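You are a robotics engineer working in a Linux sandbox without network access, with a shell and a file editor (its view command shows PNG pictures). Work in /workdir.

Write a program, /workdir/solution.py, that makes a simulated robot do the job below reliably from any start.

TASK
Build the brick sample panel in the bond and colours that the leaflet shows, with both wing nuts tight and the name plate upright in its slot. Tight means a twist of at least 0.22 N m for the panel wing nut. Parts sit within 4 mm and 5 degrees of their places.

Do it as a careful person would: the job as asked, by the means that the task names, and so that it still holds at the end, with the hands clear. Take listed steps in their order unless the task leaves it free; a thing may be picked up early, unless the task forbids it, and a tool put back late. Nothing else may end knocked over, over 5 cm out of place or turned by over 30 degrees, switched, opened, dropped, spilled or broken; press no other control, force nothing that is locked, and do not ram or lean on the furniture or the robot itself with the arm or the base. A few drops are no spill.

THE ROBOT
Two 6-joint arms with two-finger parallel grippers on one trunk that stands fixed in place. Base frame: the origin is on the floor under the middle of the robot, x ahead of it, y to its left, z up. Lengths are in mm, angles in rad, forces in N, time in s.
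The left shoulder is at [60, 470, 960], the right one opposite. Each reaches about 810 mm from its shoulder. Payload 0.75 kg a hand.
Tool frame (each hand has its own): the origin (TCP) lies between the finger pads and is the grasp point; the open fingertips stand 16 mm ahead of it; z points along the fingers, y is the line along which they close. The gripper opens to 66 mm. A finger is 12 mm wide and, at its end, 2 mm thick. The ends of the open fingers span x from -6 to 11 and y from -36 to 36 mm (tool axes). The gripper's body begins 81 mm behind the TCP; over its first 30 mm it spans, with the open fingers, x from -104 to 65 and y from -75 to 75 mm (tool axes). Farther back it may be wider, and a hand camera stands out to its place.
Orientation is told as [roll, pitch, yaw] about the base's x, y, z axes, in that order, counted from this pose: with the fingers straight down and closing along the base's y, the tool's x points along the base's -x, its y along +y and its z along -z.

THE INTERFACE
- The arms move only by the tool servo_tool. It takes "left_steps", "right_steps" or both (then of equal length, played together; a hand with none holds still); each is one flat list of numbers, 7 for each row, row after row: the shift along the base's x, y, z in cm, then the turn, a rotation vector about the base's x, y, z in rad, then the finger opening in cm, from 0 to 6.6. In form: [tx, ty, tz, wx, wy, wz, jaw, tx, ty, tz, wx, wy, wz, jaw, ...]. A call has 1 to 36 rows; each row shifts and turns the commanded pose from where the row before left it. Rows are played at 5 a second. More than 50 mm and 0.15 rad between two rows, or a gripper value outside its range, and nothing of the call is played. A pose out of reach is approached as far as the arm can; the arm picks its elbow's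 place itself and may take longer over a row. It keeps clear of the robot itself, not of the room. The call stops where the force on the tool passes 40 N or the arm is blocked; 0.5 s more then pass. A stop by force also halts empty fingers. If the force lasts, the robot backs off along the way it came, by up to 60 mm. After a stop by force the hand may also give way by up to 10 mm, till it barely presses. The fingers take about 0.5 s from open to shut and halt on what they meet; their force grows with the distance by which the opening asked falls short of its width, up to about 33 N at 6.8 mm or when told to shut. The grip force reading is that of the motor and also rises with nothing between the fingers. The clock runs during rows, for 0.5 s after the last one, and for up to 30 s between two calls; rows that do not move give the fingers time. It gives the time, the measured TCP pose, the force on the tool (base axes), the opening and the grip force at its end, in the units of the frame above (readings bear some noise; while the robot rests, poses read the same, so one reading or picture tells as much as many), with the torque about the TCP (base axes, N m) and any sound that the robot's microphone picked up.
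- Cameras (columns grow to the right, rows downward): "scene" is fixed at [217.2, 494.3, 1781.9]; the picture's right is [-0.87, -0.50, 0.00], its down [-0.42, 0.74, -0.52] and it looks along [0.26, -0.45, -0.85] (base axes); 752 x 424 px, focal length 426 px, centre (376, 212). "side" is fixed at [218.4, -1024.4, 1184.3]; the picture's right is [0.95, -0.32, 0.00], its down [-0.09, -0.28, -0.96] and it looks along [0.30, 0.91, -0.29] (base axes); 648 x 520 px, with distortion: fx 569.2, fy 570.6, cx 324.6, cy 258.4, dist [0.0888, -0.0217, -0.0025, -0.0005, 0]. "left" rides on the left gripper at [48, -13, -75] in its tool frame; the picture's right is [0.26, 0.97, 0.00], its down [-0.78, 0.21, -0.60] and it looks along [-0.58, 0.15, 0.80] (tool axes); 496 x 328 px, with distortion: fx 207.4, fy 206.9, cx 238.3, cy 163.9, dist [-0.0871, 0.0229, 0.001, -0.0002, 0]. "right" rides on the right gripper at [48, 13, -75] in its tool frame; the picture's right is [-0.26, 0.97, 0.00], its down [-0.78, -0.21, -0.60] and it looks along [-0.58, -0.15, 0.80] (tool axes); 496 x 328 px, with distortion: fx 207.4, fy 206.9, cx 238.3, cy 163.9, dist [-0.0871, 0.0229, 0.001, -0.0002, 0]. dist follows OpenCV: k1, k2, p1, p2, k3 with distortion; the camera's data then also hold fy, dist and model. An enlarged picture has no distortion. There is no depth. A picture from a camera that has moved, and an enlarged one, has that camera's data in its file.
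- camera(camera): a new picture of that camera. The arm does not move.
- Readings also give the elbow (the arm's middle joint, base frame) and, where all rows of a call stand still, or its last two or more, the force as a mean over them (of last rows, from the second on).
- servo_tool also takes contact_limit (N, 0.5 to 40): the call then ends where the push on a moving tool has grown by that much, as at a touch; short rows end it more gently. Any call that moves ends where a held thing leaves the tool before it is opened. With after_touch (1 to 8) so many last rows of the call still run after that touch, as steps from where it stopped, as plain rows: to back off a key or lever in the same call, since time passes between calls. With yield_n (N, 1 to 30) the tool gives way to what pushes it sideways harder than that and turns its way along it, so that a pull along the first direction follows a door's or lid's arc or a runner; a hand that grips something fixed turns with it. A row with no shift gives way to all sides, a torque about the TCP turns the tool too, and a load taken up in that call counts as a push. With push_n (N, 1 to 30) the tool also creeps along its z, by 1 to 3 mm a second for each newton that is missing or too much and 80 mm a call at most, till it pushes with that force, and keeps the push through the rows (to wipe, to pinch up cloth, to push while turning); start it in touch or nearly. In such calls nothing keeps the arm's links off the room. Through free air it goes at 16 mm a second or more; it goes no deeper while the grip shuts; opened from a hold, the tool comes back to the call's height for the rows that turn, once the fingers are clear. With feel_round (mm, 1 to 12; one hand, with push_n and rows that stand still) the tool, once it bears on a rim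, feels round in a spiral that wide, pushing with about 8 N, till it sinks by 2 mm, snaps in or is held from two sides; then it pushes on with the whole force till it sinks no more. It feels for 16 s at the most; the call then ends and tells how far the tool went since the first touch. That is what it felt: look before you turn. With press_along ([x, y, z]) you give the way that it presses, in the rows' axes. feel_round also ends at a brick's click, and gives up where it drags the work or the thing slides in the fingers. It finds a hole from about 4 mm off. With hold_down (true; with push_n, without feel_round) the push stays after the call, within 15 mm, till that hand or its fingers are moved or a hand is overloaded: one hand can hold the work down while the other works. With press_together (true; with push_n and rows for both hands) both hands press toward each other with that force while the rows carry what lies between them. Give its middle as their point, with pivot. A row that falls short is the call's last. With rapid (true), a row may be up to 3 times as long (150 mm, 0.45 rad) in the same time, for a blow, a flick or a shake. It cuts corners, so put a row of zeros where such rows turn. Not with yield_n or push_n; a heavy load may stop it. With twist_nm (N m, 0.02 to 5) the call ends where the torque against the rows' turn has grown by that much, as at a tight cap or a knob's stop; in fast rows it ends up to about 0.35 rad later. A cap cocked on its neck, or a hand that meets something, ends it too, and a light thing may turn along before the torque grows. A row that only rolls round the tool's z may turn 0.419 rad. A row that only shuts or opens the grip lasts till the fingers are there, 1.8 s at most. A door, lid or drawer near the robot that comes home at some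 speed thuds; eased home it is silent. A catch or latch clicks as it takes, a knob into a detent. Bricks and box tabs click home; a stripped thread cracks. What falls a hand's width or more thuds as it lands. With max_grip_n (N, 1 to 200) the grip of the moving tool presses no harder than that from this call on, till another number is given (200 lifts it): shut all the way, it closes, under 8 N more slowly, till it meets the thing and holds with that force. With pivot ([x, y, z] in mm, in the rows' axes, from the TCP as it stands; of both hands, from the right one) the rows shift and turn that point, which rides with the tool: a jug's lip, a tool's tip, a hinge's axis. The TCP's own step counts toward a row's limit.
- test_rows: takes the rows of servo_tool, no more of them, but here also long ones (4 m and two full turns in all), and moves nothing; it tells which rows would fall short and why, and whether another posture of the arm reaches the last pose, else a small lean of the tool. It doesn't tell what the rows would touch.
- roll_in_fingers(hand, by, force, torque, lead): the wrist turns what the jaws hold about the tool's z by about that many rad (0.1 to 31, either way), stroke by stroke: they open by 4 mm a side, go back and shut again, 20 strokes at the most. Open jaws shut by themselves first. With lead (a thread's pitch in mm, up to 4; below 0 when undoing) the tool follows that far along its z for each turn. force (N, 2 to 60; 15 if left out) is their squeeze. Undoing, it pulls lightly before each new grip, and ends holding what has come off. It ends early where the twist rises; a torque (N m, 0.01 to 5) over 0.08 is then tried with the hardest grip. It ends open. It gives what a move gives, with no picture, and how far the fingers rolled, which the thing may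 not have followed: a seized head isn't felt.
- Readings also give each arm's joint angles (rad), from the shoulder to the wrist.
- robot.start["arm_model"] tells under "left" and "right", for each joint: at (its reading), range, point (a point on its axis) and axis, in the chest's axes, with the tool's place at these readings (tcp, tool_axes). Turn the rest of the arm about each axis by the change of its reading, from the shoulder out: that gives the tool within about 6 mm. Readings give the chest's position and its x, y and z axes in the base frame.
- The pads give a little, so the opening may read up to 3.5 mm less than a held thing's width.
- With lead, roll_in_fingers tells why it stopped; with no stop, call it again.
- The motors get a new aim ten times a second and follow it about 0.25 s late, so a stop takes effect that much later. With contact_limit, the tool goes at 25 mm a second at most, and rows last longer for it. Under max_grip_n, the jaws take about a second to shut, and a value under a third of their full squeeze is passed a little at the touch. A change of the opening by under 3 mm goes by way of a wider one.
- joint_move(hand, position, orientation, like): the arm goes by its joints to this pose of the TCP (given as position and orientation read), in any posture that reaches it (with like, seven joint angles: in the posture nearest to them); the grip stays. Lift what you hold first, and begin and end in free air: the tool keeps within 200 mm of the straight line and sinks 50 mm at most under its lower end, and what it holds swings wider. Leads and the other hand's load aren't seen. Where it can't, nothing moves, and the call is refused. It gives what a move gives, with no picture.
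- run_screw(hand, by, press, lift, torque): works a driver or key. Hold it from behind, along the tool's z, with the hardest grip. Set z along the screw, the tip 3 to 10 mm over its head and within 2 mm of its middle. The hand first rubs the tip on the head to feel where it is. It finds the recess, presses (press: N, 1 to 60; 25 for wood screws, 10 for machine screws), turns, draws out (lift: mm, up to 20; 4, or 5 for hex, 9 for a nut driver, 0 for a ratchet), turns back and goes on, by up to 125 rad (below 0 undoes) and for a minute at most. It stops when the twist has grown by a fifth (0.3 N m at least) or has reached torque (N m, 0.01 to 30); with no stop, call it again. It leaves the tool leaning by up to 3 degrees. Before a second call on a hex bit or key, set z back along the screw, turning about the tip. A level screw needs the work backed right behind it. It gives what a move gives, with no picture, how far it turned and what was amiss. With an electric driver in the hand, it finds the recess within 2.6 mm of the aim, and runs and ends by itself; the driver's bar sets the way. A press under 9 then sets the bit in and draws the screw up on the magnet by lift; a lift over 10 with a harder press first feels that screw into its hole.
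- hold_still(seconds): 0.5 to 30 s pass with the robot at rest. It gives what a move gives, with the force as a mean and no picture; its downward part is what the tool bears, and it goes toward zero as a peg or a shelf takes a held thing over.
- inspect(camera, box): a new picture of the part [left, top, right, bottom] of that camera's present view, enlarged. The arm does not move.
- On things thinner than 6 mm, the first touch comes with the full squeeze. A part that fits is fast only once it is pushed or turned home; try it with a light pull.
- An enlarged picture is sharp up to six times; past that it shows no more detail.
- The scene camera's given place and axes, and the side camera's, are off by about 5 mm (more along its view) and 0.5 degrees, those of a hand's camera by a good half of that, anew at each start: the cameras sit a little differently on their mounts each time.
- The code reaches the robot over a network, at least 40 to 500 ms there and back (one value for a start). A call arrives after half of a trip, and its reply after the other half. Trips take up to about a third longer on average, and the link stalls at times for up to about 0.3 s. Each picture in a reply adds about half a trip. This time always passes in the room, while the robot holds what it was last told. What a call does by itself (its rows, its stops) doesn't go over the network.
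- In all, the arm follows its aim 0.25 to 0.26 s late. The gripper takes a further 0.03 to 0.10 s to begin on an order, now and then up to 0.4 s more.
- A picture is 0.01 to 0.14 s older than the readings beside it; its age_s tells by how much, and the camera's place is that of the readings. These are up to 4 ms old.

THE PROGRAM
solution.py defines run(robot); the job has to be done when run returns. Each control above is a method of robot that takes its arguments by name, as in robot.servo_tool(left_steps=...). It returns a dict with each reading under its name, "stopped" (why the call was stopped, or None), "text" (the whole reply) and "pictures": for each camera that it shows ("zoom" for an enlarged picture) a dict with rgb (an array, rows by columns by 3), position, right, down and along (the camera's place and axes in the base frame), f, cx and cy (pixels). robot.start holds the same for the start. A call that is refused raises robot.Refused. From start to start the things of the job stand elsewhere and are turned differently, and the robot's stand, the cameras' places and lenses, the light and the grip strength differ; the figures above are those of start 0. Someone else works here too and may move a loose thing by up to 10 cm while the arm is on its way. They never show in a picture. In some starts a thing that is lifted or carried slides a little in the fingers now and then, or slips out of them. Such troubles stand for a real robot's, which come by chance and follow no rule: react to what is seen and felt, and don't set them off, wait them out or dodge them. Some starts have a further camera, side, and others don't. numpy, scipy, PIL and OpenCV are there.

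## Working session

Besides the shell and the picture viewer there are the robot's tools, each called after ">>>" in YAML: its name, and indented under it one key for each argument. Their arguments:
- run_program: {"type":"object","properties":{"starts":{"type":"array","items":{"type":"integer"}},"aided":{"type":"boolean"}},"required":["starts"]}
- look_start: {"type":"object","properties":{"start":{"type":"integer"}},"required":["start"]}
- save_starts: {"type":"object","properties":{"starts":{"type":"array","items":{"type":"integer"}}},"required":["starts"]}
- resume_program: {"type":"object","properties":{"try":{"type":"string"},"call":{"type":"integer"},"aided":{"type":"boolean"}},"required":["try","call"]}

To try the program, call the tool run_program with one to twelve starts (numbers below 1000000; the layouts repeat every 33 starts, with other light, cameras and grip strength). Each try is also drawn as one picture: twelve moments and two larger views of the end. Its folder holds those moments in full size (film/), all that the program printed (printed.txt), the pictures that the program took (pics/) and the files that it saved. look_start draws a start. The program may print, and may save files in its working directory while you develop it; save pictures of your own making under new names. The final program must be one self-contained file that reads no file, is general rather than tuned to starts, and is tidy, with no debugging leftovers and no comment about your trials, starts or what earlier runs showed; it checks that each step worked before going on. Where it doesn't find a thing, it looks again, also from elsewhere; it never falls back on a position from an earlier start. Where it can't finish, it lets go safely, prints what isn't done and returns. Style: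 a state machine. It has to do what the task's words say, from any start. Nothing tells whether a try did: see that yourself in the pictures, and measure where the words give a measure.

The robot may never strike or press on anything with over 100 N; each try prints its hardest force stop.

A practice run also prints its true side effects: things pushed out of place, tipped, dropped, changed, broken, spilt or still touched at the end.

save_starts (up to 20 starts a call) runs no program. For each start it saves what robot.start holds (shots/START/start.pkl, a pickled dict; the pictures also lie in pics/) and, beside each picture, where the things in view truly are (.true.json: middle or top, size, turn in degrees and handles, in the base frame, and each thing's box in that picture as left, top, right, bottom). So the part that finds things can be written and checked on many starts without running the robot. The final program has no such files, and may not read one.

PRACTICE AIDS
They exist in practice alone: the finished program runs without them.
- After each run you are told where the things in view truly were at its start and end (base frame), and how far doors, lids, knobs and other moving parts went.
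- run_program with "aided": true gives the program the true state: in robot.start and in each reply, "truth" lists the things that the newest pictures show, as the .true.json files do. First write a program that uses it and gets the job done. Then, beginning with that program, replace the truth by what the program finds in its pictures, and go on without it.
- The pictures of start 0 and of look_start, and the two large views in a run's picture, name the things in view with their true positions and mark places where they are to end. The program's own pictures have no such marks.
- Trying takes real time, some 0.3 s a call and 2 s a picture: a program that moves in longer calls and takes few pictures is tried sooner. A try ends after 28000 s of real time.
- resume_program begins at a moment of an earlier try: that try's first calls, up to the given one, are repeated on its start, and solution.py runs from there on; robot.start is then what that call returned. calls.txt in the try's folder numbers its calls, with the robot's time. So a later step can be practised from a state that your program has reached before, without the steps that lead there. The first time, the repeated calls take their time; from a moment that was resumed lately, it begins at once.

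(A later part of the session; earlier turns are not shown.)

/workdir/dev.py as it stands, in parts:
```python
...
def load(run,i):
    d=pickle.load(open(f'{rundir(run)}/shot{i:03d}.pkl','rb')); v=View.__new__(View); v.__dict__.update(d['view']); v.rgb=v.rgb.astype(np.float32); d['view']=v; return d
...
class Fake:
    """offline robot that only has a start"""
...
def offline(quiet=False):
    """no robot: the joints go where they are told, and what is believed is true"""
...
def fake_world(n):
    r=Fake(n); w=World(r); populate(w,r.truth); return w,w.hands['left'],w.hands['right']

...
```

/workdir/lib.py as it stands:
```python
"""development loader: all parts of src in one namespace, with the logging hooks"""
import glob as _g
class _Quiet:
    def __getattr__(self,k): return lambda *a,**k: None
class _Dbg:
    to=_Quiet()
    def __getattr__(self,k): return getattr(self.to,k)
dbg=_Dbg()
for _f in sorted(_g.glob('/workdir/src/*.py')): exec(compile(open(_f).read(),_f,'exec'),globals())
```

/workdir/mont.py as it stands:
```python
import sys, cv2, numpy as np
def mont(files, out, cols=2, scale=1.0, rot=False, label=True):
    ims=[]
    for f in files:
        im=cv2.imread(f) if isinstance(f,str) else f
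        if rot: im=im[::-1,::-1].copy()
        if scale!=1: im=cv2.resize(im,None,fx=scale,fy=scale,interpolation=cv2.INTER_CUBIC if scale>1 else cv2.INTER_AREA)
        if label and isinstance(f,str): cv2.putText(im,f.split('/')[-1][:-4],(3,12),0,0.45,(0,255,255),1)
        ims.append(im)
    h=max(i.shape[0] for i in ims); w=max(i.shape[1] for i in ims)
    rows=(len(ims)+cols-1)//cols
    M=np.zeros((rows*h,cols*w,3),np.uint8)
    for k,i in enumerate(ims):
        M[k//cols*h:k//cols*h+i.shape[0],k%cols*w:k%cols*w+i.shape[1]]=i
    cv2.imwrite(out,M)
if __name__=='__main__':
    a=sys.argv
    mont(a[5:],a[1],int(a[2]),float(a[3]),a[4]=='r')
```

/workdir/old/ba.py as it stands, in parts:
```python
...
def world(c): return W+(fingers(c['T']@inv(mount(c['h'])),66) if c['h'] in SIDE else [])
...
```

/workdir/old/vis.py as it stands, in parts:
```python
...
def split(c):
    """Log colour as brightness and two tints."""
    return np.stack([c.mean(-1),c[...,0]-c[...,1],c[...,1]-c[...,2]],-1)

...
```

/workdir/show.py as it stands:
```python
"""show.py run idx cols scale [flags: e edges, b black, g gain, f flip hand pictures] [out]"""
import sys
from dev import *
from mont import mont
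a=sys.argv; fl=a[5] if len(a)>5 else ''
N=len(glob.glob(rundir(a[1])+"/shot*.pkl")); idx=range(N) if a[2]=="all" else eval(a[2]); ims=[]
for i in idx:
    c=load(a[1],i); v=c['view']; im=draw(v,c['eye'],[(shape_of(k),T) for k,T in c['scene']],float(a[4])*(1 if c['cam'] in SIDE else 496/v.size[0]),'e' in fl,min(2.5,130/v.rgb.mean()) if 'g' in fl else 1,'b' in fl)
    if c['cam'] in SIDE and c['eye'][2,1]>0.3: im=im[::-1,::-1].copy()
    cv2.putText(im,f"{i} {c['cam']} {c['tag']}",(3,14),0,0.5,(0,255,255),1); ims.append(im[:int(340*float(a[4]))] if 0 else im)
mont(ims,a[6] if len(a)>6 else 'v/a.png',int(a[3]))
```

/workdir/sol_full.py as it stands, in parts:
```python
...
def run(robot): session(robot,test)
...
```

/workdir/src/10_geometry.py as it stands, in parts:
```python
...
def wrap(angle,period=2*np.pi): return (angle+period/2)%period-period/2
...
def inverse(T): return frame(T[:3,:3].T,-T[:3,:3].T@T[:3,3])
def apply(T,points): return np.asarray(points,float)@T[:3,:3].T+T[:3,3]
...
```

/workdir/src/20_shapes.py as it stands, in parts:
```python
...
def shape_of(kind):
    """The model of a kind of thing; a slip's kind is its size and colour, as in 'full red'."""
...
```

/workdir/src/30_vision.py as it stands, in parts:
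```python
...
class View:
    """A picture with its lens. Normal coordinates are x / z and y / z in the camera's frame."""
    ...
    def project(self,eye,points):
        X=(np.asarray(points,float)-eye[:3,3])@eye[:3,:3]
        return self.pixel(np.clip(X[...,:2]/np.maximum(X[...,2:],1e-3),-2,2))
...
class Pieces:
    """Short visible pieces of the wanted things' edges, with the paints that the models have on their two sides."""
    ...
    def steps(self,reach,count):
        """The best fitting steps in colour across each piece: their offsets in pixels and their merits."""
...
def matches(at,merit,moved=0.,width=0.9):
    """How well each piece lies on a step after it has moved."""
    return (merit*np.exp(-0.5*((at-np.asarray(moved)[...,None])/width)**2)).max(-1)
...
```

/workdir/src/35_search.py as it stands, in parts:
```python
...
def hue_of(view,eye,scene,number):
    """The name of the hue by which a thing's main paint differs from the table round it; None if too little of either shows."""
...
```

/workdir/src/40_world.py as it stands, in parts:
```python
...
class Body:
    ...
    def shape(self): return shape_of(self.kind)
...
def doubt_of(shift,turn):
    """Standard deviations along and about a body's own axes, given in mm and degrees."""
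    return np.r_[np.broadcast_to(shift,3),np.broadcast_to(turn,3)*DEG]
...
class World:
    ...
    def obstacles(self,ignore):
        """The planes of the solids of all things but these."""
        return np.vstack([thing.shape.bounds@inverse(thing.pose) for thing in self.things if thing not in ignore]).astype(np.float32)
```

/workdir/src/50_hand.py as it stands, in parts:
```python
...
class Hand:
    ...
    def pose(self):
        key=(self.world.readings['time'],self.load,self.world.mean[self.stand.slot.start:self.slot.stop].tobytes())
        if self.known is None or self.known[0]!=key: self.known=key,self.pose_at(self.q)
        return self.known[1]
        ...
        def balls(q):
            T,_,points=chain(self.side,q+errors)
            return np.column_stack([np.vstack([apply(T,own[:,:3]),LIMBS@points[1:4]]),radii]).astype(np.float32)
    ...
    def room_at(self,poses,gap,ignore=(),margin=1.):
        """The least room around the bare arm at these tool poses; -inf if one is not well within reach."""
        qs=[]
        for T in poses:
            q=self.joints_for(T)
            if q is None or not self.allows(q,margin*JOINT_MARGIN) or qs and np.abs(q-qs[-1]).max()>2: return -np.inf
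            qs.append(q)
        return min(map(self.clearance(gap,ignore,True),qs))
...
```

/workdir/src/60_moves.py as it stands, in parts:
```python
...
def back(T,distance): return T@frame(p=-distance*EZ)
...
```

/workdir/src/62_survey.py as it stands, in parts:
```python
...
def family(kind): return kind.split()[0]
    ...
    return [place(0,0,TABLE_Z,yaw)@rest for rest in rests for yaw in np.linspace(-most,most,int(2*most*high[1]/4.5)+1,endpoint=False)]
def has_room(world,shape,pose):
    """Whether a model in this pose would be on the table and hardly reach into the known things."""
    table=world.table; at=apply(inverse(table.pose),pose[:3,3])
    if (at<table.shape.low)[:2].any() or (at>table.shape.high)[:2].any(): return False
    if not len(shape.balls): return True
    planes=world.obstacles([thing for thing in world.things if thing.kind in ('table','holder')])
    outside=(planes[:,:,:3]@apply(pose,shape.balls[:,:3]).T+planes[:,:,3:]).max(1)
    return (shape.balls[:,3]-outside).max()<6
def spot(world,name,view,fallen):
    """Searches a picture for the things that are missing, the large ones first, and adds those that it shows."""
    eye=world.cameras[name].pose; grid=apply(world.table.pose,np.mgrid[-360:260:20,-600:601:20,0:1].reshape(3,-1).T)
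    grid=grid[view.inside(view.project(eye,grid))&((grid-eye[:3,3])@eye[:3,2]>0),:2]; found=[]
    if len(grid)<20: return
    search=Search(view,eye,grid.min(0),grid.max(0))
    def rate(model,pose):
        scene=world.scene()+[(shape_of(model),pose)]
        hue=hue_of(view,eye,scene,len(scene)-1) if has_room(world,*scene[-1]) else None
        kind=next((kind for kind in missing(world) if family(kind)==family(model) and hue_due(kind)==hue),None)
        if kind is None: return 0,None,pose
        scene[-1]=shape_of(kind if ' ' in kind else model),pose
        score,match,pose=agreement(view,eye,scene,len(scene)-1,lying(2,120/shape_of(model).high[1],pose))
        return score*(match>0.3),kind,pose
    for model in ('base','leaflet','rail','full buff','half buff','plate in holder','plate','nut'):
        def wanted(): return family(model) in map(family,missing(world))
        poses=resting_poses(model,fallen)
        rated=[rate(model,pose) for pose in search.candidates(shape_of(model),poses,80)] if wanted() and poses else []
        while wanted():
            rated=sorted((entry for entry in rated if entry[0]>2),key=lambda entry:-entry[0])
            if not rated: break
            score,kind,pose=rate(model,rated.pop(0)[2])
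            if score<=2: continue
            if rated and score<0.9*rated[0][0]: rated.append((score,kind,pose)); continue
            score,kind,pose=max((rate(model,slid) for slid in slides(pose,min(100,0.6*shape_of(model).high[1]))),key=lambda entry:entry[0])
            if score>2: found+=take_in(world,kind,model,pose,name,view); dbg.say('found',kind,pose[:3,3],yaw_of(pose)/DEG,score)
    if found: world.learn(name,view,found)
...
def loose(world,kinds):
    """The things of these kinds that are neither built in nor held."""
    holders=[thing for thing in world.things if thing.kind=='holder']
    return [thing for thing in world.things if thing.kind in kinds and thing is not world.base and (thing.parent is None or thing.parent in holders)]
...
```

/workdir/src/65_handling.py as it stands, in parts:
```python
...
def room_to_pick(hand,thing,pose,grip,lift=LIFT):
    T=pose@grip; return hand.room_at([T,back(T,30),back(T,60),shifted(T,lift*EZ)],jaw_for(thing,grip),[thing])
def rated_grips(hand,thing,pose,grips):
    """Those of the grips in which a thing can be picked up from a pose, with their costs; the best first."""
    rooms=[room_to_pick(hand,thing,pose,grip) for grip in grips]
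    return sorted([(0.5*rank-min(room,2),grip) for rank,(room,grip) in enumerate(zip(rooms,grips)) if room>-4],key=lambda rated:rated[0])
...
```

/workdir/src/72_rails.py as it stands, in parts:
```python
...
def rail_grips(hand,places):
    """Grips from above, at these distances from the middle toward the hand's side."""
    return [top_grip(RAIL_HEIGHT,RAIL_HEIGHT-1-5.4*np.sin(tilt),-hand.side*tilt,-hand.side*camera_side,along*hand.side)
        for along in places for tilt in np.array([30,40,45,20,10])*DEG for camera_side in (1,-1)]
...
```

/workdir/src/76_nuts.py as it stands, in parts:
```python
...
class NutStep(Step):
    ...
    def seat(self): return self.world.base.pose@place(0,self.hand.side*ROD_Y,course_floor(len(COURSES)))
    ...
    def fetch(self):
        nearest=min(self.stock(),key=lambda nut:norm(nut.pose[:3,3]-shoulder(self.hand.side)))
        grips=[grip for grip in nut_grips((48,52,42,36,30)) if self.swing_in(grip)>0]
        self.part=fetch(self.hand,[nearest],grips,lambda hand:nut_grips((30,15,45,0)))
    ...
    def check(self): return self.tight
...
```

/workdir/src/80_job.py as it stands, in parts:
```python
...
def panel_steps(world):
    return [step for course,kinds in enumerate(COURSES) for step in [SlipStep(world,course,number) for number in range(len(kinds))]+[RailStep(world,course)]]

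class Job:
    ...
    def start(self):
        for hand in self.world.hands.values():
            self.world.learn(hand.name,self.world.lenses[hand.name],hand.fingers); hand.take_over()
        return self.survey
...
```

View /workdir/v/a.png

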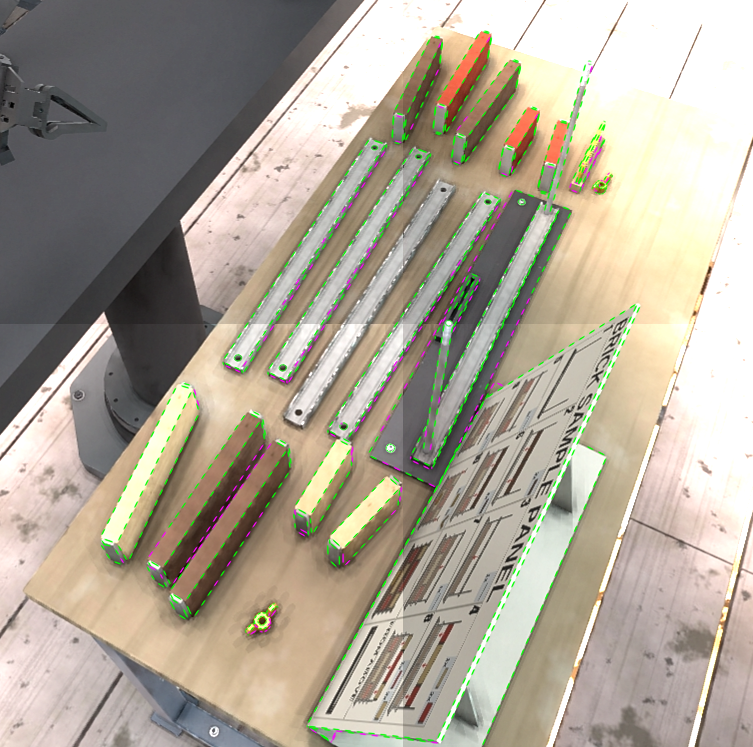

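```bash
cd /workdir; python3 - <<'E'
p='src/62_survey.py'; s=open(p).read()
old=s[s.index("def has_room"):s.index("def spot(")]
new='''def within(thing,point,axes=slice(3)):
    at=apply(inverse(thing.pose),point); return ((at>thing.shape.low)&(at<thing.shape.high))[axes].all()
def has_room(world,shape,pose):
    """Whether a model in this pose would be on the table and hardly reach into the known things."""
    middle,spared=apply(pose,shape.middle),[thing for thing in world.things if thing.kind in ('table','holder')]
    if not within(world.table,pose[:3,3],slice(2)): return False
    if not len(shape.balls): return True
    if any(within(thing,middle) for thing in world.things if thing not in spared): return False
    planes=world.obstacles(spared); outside=(planes[:,:,:3]@apply(pose,shape.balls[:,:3]).T+planes[:,:,3:]).max(1)
    return (shape.balls[:,3]-outside).max()<6
'''
open(p,'w').write(s.replace(old,new))
E
cat > t12.py <<'E'
from dev import *
import sys
offline(True)
w=pickle.load(open(glob.glob('runs/048*/state0322.pkl')[0],'rb')); L=w.hands['left']
rail=[t for t in loose(w,['rail']) if abs(t.pose[0,3]-527)<9][0]
for c,g in rated_grips(L,rail,rail.pose,rail_grips(L,[40]))[:3]:
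    T=rail.pose@g; print(round(c,1),[round(L.room_at([back(T,d)],41,[rail]),1) for d in (0,15,30,45,60)],T[:3,0],T[:3,2])
for n in range(20):
    w,L,R=fake_world(n); rails=sorted(loose(w,['rail']),key=lambda t:t.pose[0,3]); line=f'{n} base{w.base.pose[:2,3]} x{[int(r.pose[0,3]-w.base.pose[0,3]) for r in rails]} '
    giver=w.hands['left' if w.base.pose[1,3]<0 else 'right']; c=0
    for st in panel_steps(w):
        if st.kind=='rail':
            line+=f'| c{c}:'; c+=1
            for r in rails[2:]:
                best=[max(room_to_pick(h,r,r.pose,g) for g in rail_grips(h,p)) for h,p in ((giver,[40]),(giver,[0,25,50,70]),(giver.other,[0,25,50,70]))]
                line+=' '+'/'.join(f'{b:.0f}' for b in best)
            w.add('rail',st.seat(),None)
        else: loose(w,[st.kind])[0].put(st.seat(),doubt_of(0.3,0.1),w.base)
    print(line)
E
OMP_NUM_THREADS=1 python3 t12.py; python3 show.py 048 "[121,122,123]" 3 1 e
```

```text
2.9 [np.float32(-2.1), np.float32(1.4), np.float32(-1.7), np.float32(-2.9), np.float32(-2.9)] [-0.03 -0.87  0.5 ] [-0.02 -0.5  -0.87]
4.6 [np.float32(-2.8), np.float32(-3.1), np.float32(0.4), np.float32(-2.9), np.float32(-3.6)] [-0.03 -0.77  0.64] [-0.03 -0.64 -0.77]
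5.3 [np.float32(-2.7), np.float32(-3.0), np.float32(0.5), np.float32(-2.7), np.float32(-3.8)] [ 0.03  0.77 -0.64] [-0.03 -0.64 -0.77]
0 base[670. -60.] x[-268, -210, -162, -102] | c0: 1/2/2 -inf/-inf/2| c1: 1/2/2 -inf/-inf/2| c2: 1/2/2 -inf/-inf/2| c3: 1/2/2 -inf/-inf/2
1 base[670. -60.] x[-284, -222, -157, -87] | c0: -inf/2/2 -inf/-inf/0| c1: -inf/2/2 -inf/-inf/-2| c2: -inf/2/2 -inf/-inf/-2| c3: -inf/2/2 -inf/-inf/-2
2 base[620. -10.] x[-282, -201, -156, -84] | c0: 1/2/2 -0/-0/-4| c1: 1/2/2 -0/-0/-8| c2: 1/2/2 -2/-1/-11| c3: 1/2/2 -2/-1/-11
3 base[620. -10.] x[-288, -223, -150, -78] | c0: 2/2/2 -4/-4/-5| c1: 2/2/2 -7/-6/-10| c2: 2/2/2 -9/-9/-14| c3: 2/2/2 -9/-9/-14
4 base[670. -60.] x[-272, -216, -154, -82] | c0: 2/2/2 -inf/-inf/-2| c1: 2/2/2 -inf/-inf/-2| c2: 2/2/2 -inf/-inf/-5| c3: 2/2/2 -inf/-inf/-5
5 base[620. -10.] x[-270, -208, -154, -92] | c0: 2/2/2 -0/1/2| c1: 2/2/2 -3/-3/2| c2: 2/2/2 -5/-5/2| c3: 2/2/2 -5/-5/2
6 base[620. -10.] x[-273, -207, -156, -108] | c0: 2/2/2 2/2/2| c1: 2/2/2 2/2/2| c2: 2/2/2 2/2/2| c3: 2/2/2 2/2/2
7 base[620. -10.] x[-260, -212, -161, -102] | c0: 2/2/2 2/2/2| c1: 2/2/2 2/2/2| c2: 2/2/2 2/2/2| c3: 2/2/2 2/2/2
8 base[620. -10.] x[-276, -216, -158, -107] | c0: 2/2/2 2/2/2| c1: 2/2/2 2/2/2| c2: 2/2/2 2/2/2| c3: 2/2/2 2/2/2
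9 base[620. -10.] x[-269, -209, -152, -78] | c0: 2/2/2 -4/-4/-5| c1: 2/2/2 -10/-10/-6| c2: 2/2/2 -14/-13/-9| c3: 2/2/2 -14/-13/-9
10 base[620. -10.] x[-282, -223, -155, -99] | c0: 2/2/2 2/2/2| c1: 2/2/2 2/2/2| c2: 2/2/2 2/2/2| c3: 2/2/2 2/2/2
11 base[620. -10.] x[-272, -199, -156, -95] | c0: 0/0/0 2/2/2| c1: 0/0/0 2/2/2| c2: 0/0/0 2/2/2| c3: 0/0/0 2/2/2
12 base[620. -10.] x[-273, -219, -161, -80] | c0: 2/2/2 -4/-4/-4| c1: 2/2/2 -6/-4/-8| c2: 2/2/2 -8/-7/-11| c3: 2/2/2 -8/-7/-11
13 base[620. -10.] x[-281, -219, -152, -86] | c0: 2/2/2 -1/2/-1| c1: 2/2/2 -1/1/-4| c2: 2/2/2 -1/1/-7| c3: 2/2/2 -1/1/-7
14 base[620. -10.] x[-266, -213, -155, -83] | c0: 2/2/2 -3/-3/-1| c1: 2/2/2 -6/-5/-1| c2: 2/2/2 -9/-8/-4| c3: 2/2/2 -9/-8/-4
15 base[620. -10.] x[-268, -201, -156, -85] | c0: 1/2/2 -1/2/-3| c1: 1/2/2 -1/2/-7| c2: 1/2/2 -1/2/-9| c3: 1/2/2 -1/2/-9
16 base[620. -60.] x[-264, -211, -154, -92] | c0: 2/2/2 2/2/2| c1: 2/2/2 2/2/2| c2: 2/2/2 2/2/2| c3: 2/2/2 2/2/2
17 base[670. -60.] x[-272, -210, -157, -85] | c0: 2/2/2 -inf/-inf/-1| c1: 2/2/2 -inf/-inf/-2| c2: 2/2/2 -inf/-inf/-2| c3: 2/2/2 -inf/-inf/-2
18 base[620. -10.] x[-275, -226, -156, -72] | c0: 2/2/2 -14/-4/-4| c1: 2/2/2 -17/-14/-14| c2: 2/2/2 -17/-17/-16| c3: 2/2/2 -17/-17/-16
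19 base[620. -10.] x[-269, -211, -145, -93] | c0: 2/2/2 1/1/2| c1: 2/2/2 -1/-0/2| c2: 2/2/2 -2/-2/2| c3: 2/2/2 -2/-2/2
```

View /workdir/v/a.png

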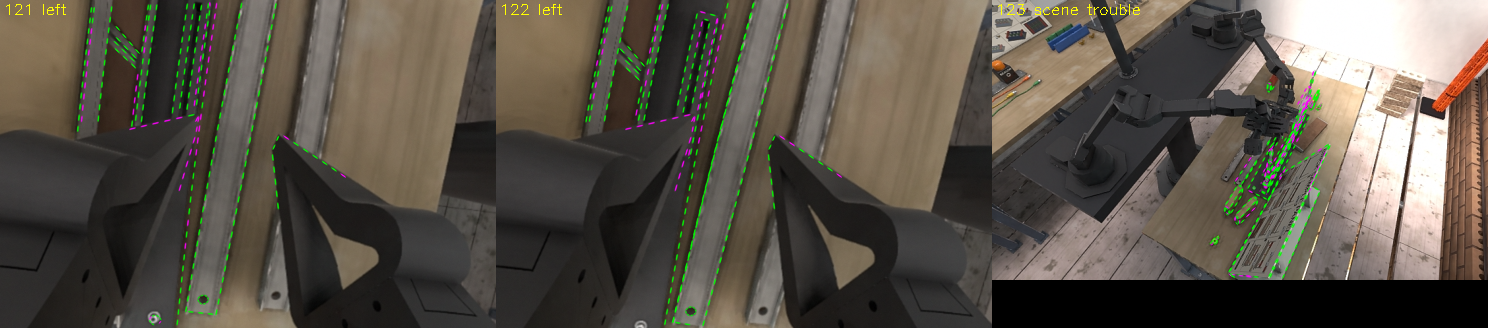

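```bash
cd /workdir; python3 - <<'E'
import re,collections
rows=[l.split() for l in open('runs/048_start38/calls.txt')]
t=[0]+[float(r[1]) for r in rows]; kind=[None]+[r[3] for r in rows]
S=collections.defaultdict(lambda:[0,0.])
for i in range(17,323): S[kind[i]][0]+=1; S[kind[i]][1]+=t[i]-t[i-1]
print(dict(S))
for a,b in ((17,44),(45,76),(77,122),(179,223)):
    print(' '.join(f'{kind[i][0]}{t[i]-t[i-1]:.1f}' for i in range(a,b+1)))
import pickle
rec=pickle.load(open('runs/048_start38/rec.pkl','rb')); print(len(rec),sum(r['n'] for r in rec[:150]))
E
cat > t13.py <<'E'
from dev import *
import cProfile,pstats
offline(True)
w,L,R=fake_world(5)
def go():
    for st in panel_steps(w)[:9]:
        t=time.time(); st.fetch(); t1=time.time(); st.fit(); st.check(); print(st.name,round(t1-t,1),round(time.time()-t1,1),round(dbg.to.t))
cProfile.run('go()','p.prof'); pstats.Stats('p.prof').sort_stats('cumtime').print_stats(22)
E
OMP_NUM_THREADS=1 python3 t13.py | cut -c1-140 | grep -v "^$"
```

```text
{'servo_tool': [176, 381.2000000000003], 'camera': [62, 20.999999999999957], 'hold_still': [17, 19.899999999999935], 'inspect': [51, 10.599999999999838]}
s4.5 c0.2 s1.7 c0.2 s1.4 s1.1 s1.5 s1.1 s1.6 s4.4 s3.3 h1.2 h1.1 h1.2 i0.2 c0.5 s1.5 s1.0 s1.8 i0.1 c0.5 s2.4 i0.1 s1.9 s1.9 s1.5 i0.2 c0.5
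s5.7 c0.2 s1.6 c0.2 s2.0 s1.0 s1.7 s4.1 s3.7 h1.2 i0.1 c0.6 s1.5 s1.1 s1.7 c0.1 s1.5 i0.1 c0.6 s2.4 i0.2 s1.5 i0.2 s1.7 i0.2 s1.7 i0.2 s1.9 s1.9 s1.5 i0.2 c0.6
s4.2 c0.1 s1.7 c0.2 s1.5 s1.1 s1.7 s6.5 s2.3 h1.2 s1.3 c0.1 c0.6 i0.5 s1.8 c0.2 s1.7 c0.2 s1.4 s1.1 s1.5 c0.2 c0.5 s5.6 s2.8 h1.2 i0.1 i0.4 s1.5 s1.1 s1.1 i0.2 i0.3 s1.5 s1.3 s1.1 s1.6 i0.2 s1.7 i0.2 i0.4 s4.1 s2.3 s2.7 c0.2 c0.4
s6.7 c0.2 s1.7 c0.2 s1.5 s1.1 s1.7 s4.4 h1.1 h1.2 c0.2 i0.4 s1.3 s1.1 s1.5 s1.0 s1.6 c0.2 s3.4 s2.7 c0.1 s1.8 c0.1 s1.6 s1.1 s1.7 s3.8 s3.1 h1.2 i0.1 c0.6 s1.5 s1.2 s1.7 c0.2 s1.9 i0.2 c0.6 s2.4 i0.1 s2.0 s1.9 s1.5 i0.1 c0.6
324 863
the full brown slip 1 of course 1 1.7 1.3 23
the full brown slip 2 of course 1 1.7 2.0 48
the rail on course 1 0.6 1.2 89
the half red slip 1 of course 2 1.9 1.1 111
the full buff slip 2 of course 2 2.2 1.5 139
the half red slip 3 of course 2 3.8 1.7 181
the rail on course 2 0.6 1.2 220
the full brown slip 1 of course 3 1.8 1.2 245
the full brown slip 2 of course 3 1.4 1.3 270
Tue Dec 22 01:46:59 2026    p.prof
         5421732 function calls (5400678 primitive calls) in 28.199 seconds
   Ordered by: cumulative time
   List reduced from 479 to 22 due to restriction <22>
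   ncalls  tottime  percall  cumtime  percall filename:lineno(function)
        1    0.000    0.000   28.204   28.204 {built-in method builtins.exec}
        1    0.000    0.000   28.203   28.203 <string>:1(<module>)
        1    0.000    0.000   28.203   28.203 /workdir/t13.py:5(go)
        7    0.001    0.000   14.453    2.065 /workdir/src/70_slips.py:48(fetch)
     3994    0.062    0.000   12.069    0.003 /workdir/src/50_hand.py:86(room_at)
      182    0.016    0.000   11.283    0.062 /workdir/src/70_slips.py:16(way_to_lay)
       14    0.003    0.000   10.530    0.752 /workdir/src/70_slips.py:30(grips_to_lay)
        7    0.001    0.000   10.116    1.445 /workdir/src/70_slips.py:72(fit)
     8531    0.282    0.000    8.019    0.001 /workdir/src/50_hand.py:61(joints_for)
     3173    0.029    0.000    7.400    0.002 /workdir/src/70_slips.py:18(clear)
       34    0.001    0.000    7.128    0.210 /workdir/src/50_hand.py:213(travel)
    18294    0.559    0.000    7.019    0.000 /workdir/src/50_hand.py:37(error_terms)
        9    0.002    0.000    6.815    0.757 /workdir/src/60_moves.py:45(watch)
       34    0.074    0.002    6.509    0.191 /workdir/src/50_hand.py:183(route)
4136/2564    0.010    0.000    6.421    0.003 {built-in method builtins.next}
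     1807    0.043    0.000    6.261    0.003 /workdir/src/50_hand.py:78(clearance)
        9    0.595    0.066    6.155    0.684 /workdir/src/60_moves.py:17(viewpoint)
    33660    2.839    0.000    5.927    0.000 /workdir/src/10_geometry.py:45(chain)
        7    0.000    0.000    5.374    0.768 /workdir/src/70_slips.py:68(watch)
    18294    1.850    0.000    5.302    0.000 /workdir/src/10_geometry.py:60(gravity)
     7107    0.906    0.000    4.444    0.001 /workdir/src/50_hand.py:82(room)
        9    0.000    0.000    4.330    0.481 /workdir/src/65_handling.py:111(fetch)
```

```bash
cd /workdir; grep -h "found nut" runs/04*/log.txt | cut -c1-80; python3 - <<'E'
from dev import *
for n in range(20):
    r=Fake(n); pl=[t for t in r.truth if t['name']=='name plate'][0]['centre']
    print(n,pl[0]-20,[(t['centre'][:2],int(wrap(t['yaw']+90,180))) for t in r.truth if 'nut' in t['name']],end=' | ')
from mont import mont
ims=[]
for n in range(20):
    r=Fake(n); p=r.start['pictures']['scene']; v=View(p); px=v.project(v.told,np.array([630,360,745.])).astype(int)
    a=v.rgb[max(0,px[1]-45):px[1]+45,px[0]-60:px[0]+60,::-1]; ims.append(cv2.resize(np.clip(a*1.2,0,255).astype(np.uint8),(300,225),interpolation=cv2.INTER_CUBIC))
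mont(ims,'v/a.png',5)
E
```

```text
#8 11s found nut [642.2 -492.5 740.0] -28.41 9.74
#10 48s found nut [620.7 386.7 740.0] -0.91 5.59
#8 10s found nut [672.9 295.2 740.0] -22.48 6.94
#8 10s found nut [548.6 -468.8 740.0] -18.51 4.88
0 670.0 [([590.0, -514.0], -29)] | 1 670.0 [([644.0, -506.0], -29)] | 2 620.0 [([608.0, -483.0], -12)] | 3 620.0 [([575.0, -474.0], -36)] | 4 670.0 [([654.0, -494.0], -26)] | 5 620.0 [([547.0, -470.0], -18)] | 6 620.0 [([523.0, -464.0], -26)] | 7 620.0 [([529.0, -422.0], -7)] | 8 620.0 [([586.0, -452.0], 39)] | 9 620.0 [([614.0, -434.0], -15)] | 10 620.0 [([626.0, -446.0], -6)] | 11 620.0 [([579.0, -468.0], -5)] | 12 620.0 [([530.0, -429.0], -15)] | 13 620.0 [([516.0, -442.0], -10)] | 14 620.0 [([525.0, -432.0], 24)] | 15 620.0 [([559.0, -440.0], -31)] | 16 620.0 [([559.0, -457.0], -3)] | 17 670.0 [([628.0, -522.0], 23)] | 18 620.0 [([591.0, -456.0], -23)] | 19 620.0 [([575.0, -421.0], -33)] | 
```

View /workdir/v/a.png

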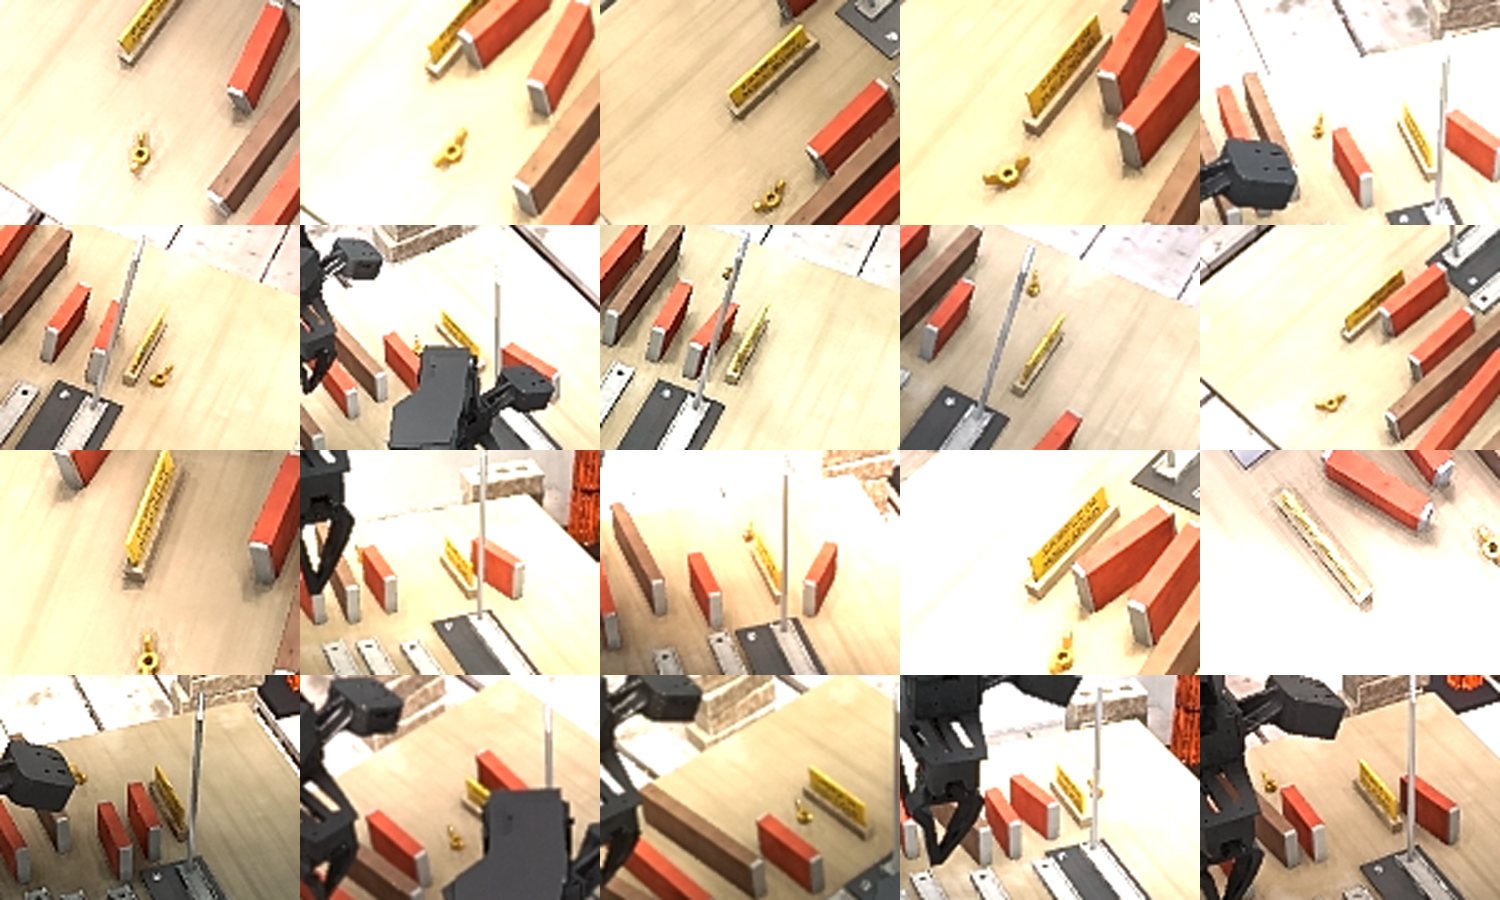

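```bash
cd /workdir; grep -E "look [0-9]+ scene" runs/048*/log.txt | cut -c1-50 | tr '\n' ';'; cat > t14.py <<'E'
from dev import *
import sys
for i in map(int,sys.argv[1:]):
    d=load('048',i); sc=[(shape_of(k),T) for k,T in d['scene']]; out=[]
    for n,(k,T) in enumerate(d['scene']):
        if T[2,3]>750 and family(k) in MASS:
            p=Pieces(d['view'],d['eye'],sc,[n])
            if len(p)>3: out.append(f'{k[:6]}{T[2,3]:.0f}:n{len(p)} {np.average(matches(*p.steps(6,3)),weights=p.weight):.2f} {hue_of(d["view"],d["eye"],sc,n)}')
    print(i,d['cam'],' | '.join(out))
E
python3 t14.py 123 124 127 128 131 132 119 120 151 152
```

```text
#8 10s look 2 scene q0.00 n0 x0.0;#8 10s look 3 scene q0.55 n1256 x0.6;#90 164s look 34 scene q0.61 n549 x1.7 rail[-0.1 -;#104 183s look 40 scene q0.59 n651 x3.1 rail[-1.0 ;#109 188s look 42 scene q0.59 n614 x1.5 rail[-0.3 ;#117 196s look 45 scene q0.60 n652 x1.0 rail[0.0 0;#190 308s look 72 scene q0.58 n61 x0.6 half red[-0;#238 375s look 88 scene q0.60 n554 x1.6 rail[0.1 0;#253 395s look 94 scene q0.55 n730 x4.0 rail[-1.0 ;#258 400s look 96 scene q0.61 n703 x2.0 rail[0.1 -;#266 408s look 99 scene q0.58 n706 x2.1 rail[0.1 0;#348 531s look 124 scene q0.53 n1029 x3.6;#368 560s look 128 scene q0.52 n1032 x2.4;#390 590s look 132 scene q0.40 n938 x2.1;#390 590s look 133 scene q0.55 n362 x0.7;#407 637s look 138 scene q0.50 n610 x1.6 rail[0.0 ;#427 663s look 144 scene q0.47 n837 x5.7 rail[-0.2;#432 668s look 146 scene q0.47 n855 x2.9 rail[-0.2;#440 676s look 149 scene q0.47 n836 x2.1 rail[0.0 ;#462 710s look 155 scene q0.46 n291 x1.6 half buff;#514 780s look 170 scene q0.46 n1017 x2.5;#514 780s look 171 scene q0.52 n36 x0.1;#529 813s look 175 scene q0.43 n295 x2.3 half buff;#586 890s look 190 scene q0.48 n1015 x2.1;#601 951s look 196 scene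 q0.48 n1009 x1.3;#616 1012s look 202 scene q0.48 n1008 x1.1;123 scene rail808:n28 0.36 grey | rail870:n32 0.37 grey | full b816:n10 0.32 grey | full b754:n9 0.26 grey | full b881:n18 0.18 grey | full b753:n18 0.26 grey | full b880:n21 0.36 table | half r817:n5 0.16 grey | half r816:n14 0.32 grey
124 scene rail807:n62 0.56 grey | rail870:n65 0.58 grey | full b816:n22 0.48 table | full b754:n19 0.80 table | full b881:n45 0.10 grey | full b753:n27 0.81 table | full b879:n52 0.59 brown | half r817:n9 0.41 brown | half r816:n16 0.58 brown
127 scene rail807:n28 0.41 grey | rail870:n32 0.36 grey | full b816:n11 0.29 table | full b754:n9 0.34 grey | full b881:n21 0.13 grey | full b753:n18 0.33 grey | full b879:n27 0.53 brown | half r817:n5 0.15 table | half r816:n15 0.24 table
128 scene rail807:n62 0.54 grey | rail870:n65 0.56 grey | full b816:n22 0.51 table | full b754:n19 0.81 grey | full b881:n45 0.10 grey | full b753:n27 0.74 table | full b879:n52 0.56 brown | half r817:n9 0.43 brown | half r816:n16 0.47 brown
131 scene rail807:n28 0.45 grey | rail754:n27 0.12 table | rail870:n32 0.36 grey | full b816:n10 0.31 table | full b754:n9 0.23 grey | full b881:n21 0.13 grey | full b753:n18 0.28 grey | full b879:n27 0.47 brown | half r817:n4 0.17 table | half r816:n15 0.28 table
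132 scene rail807:n62 0.59 grey | rail870:n65 0.61 grey | full b816:n22 0.36 table | full b754:n18 0.79 grey | full b881:n45 0.11 grey | full b753:n27 0.75 None | full b879:n52 0.04 grey | half r817:n9 0.33 brown | half r816:n16 0.34 brown
119 left rail807:n52 0.76 None | rail870:n65 0.76 None | full b816:n20 0.75 None | full b754:n4 0.64 None | full b881:n22 0.79 None | full b753:n30 0.84 None | full b879:n67 0.63 None | half r816:n24 0.74 None
120 right rail808:n32 0.22 grey | rail870:n44 0.51 grey | full b816:n10 0.16 None | full b880:n71 0.53 brown | half r816:n4 0.57 red
151 right rail870:n25 0.46 None | full b881:n17 0.06 None | full b879:n20 0.04 None | rail933:n56 0.27 None
152 right 
```

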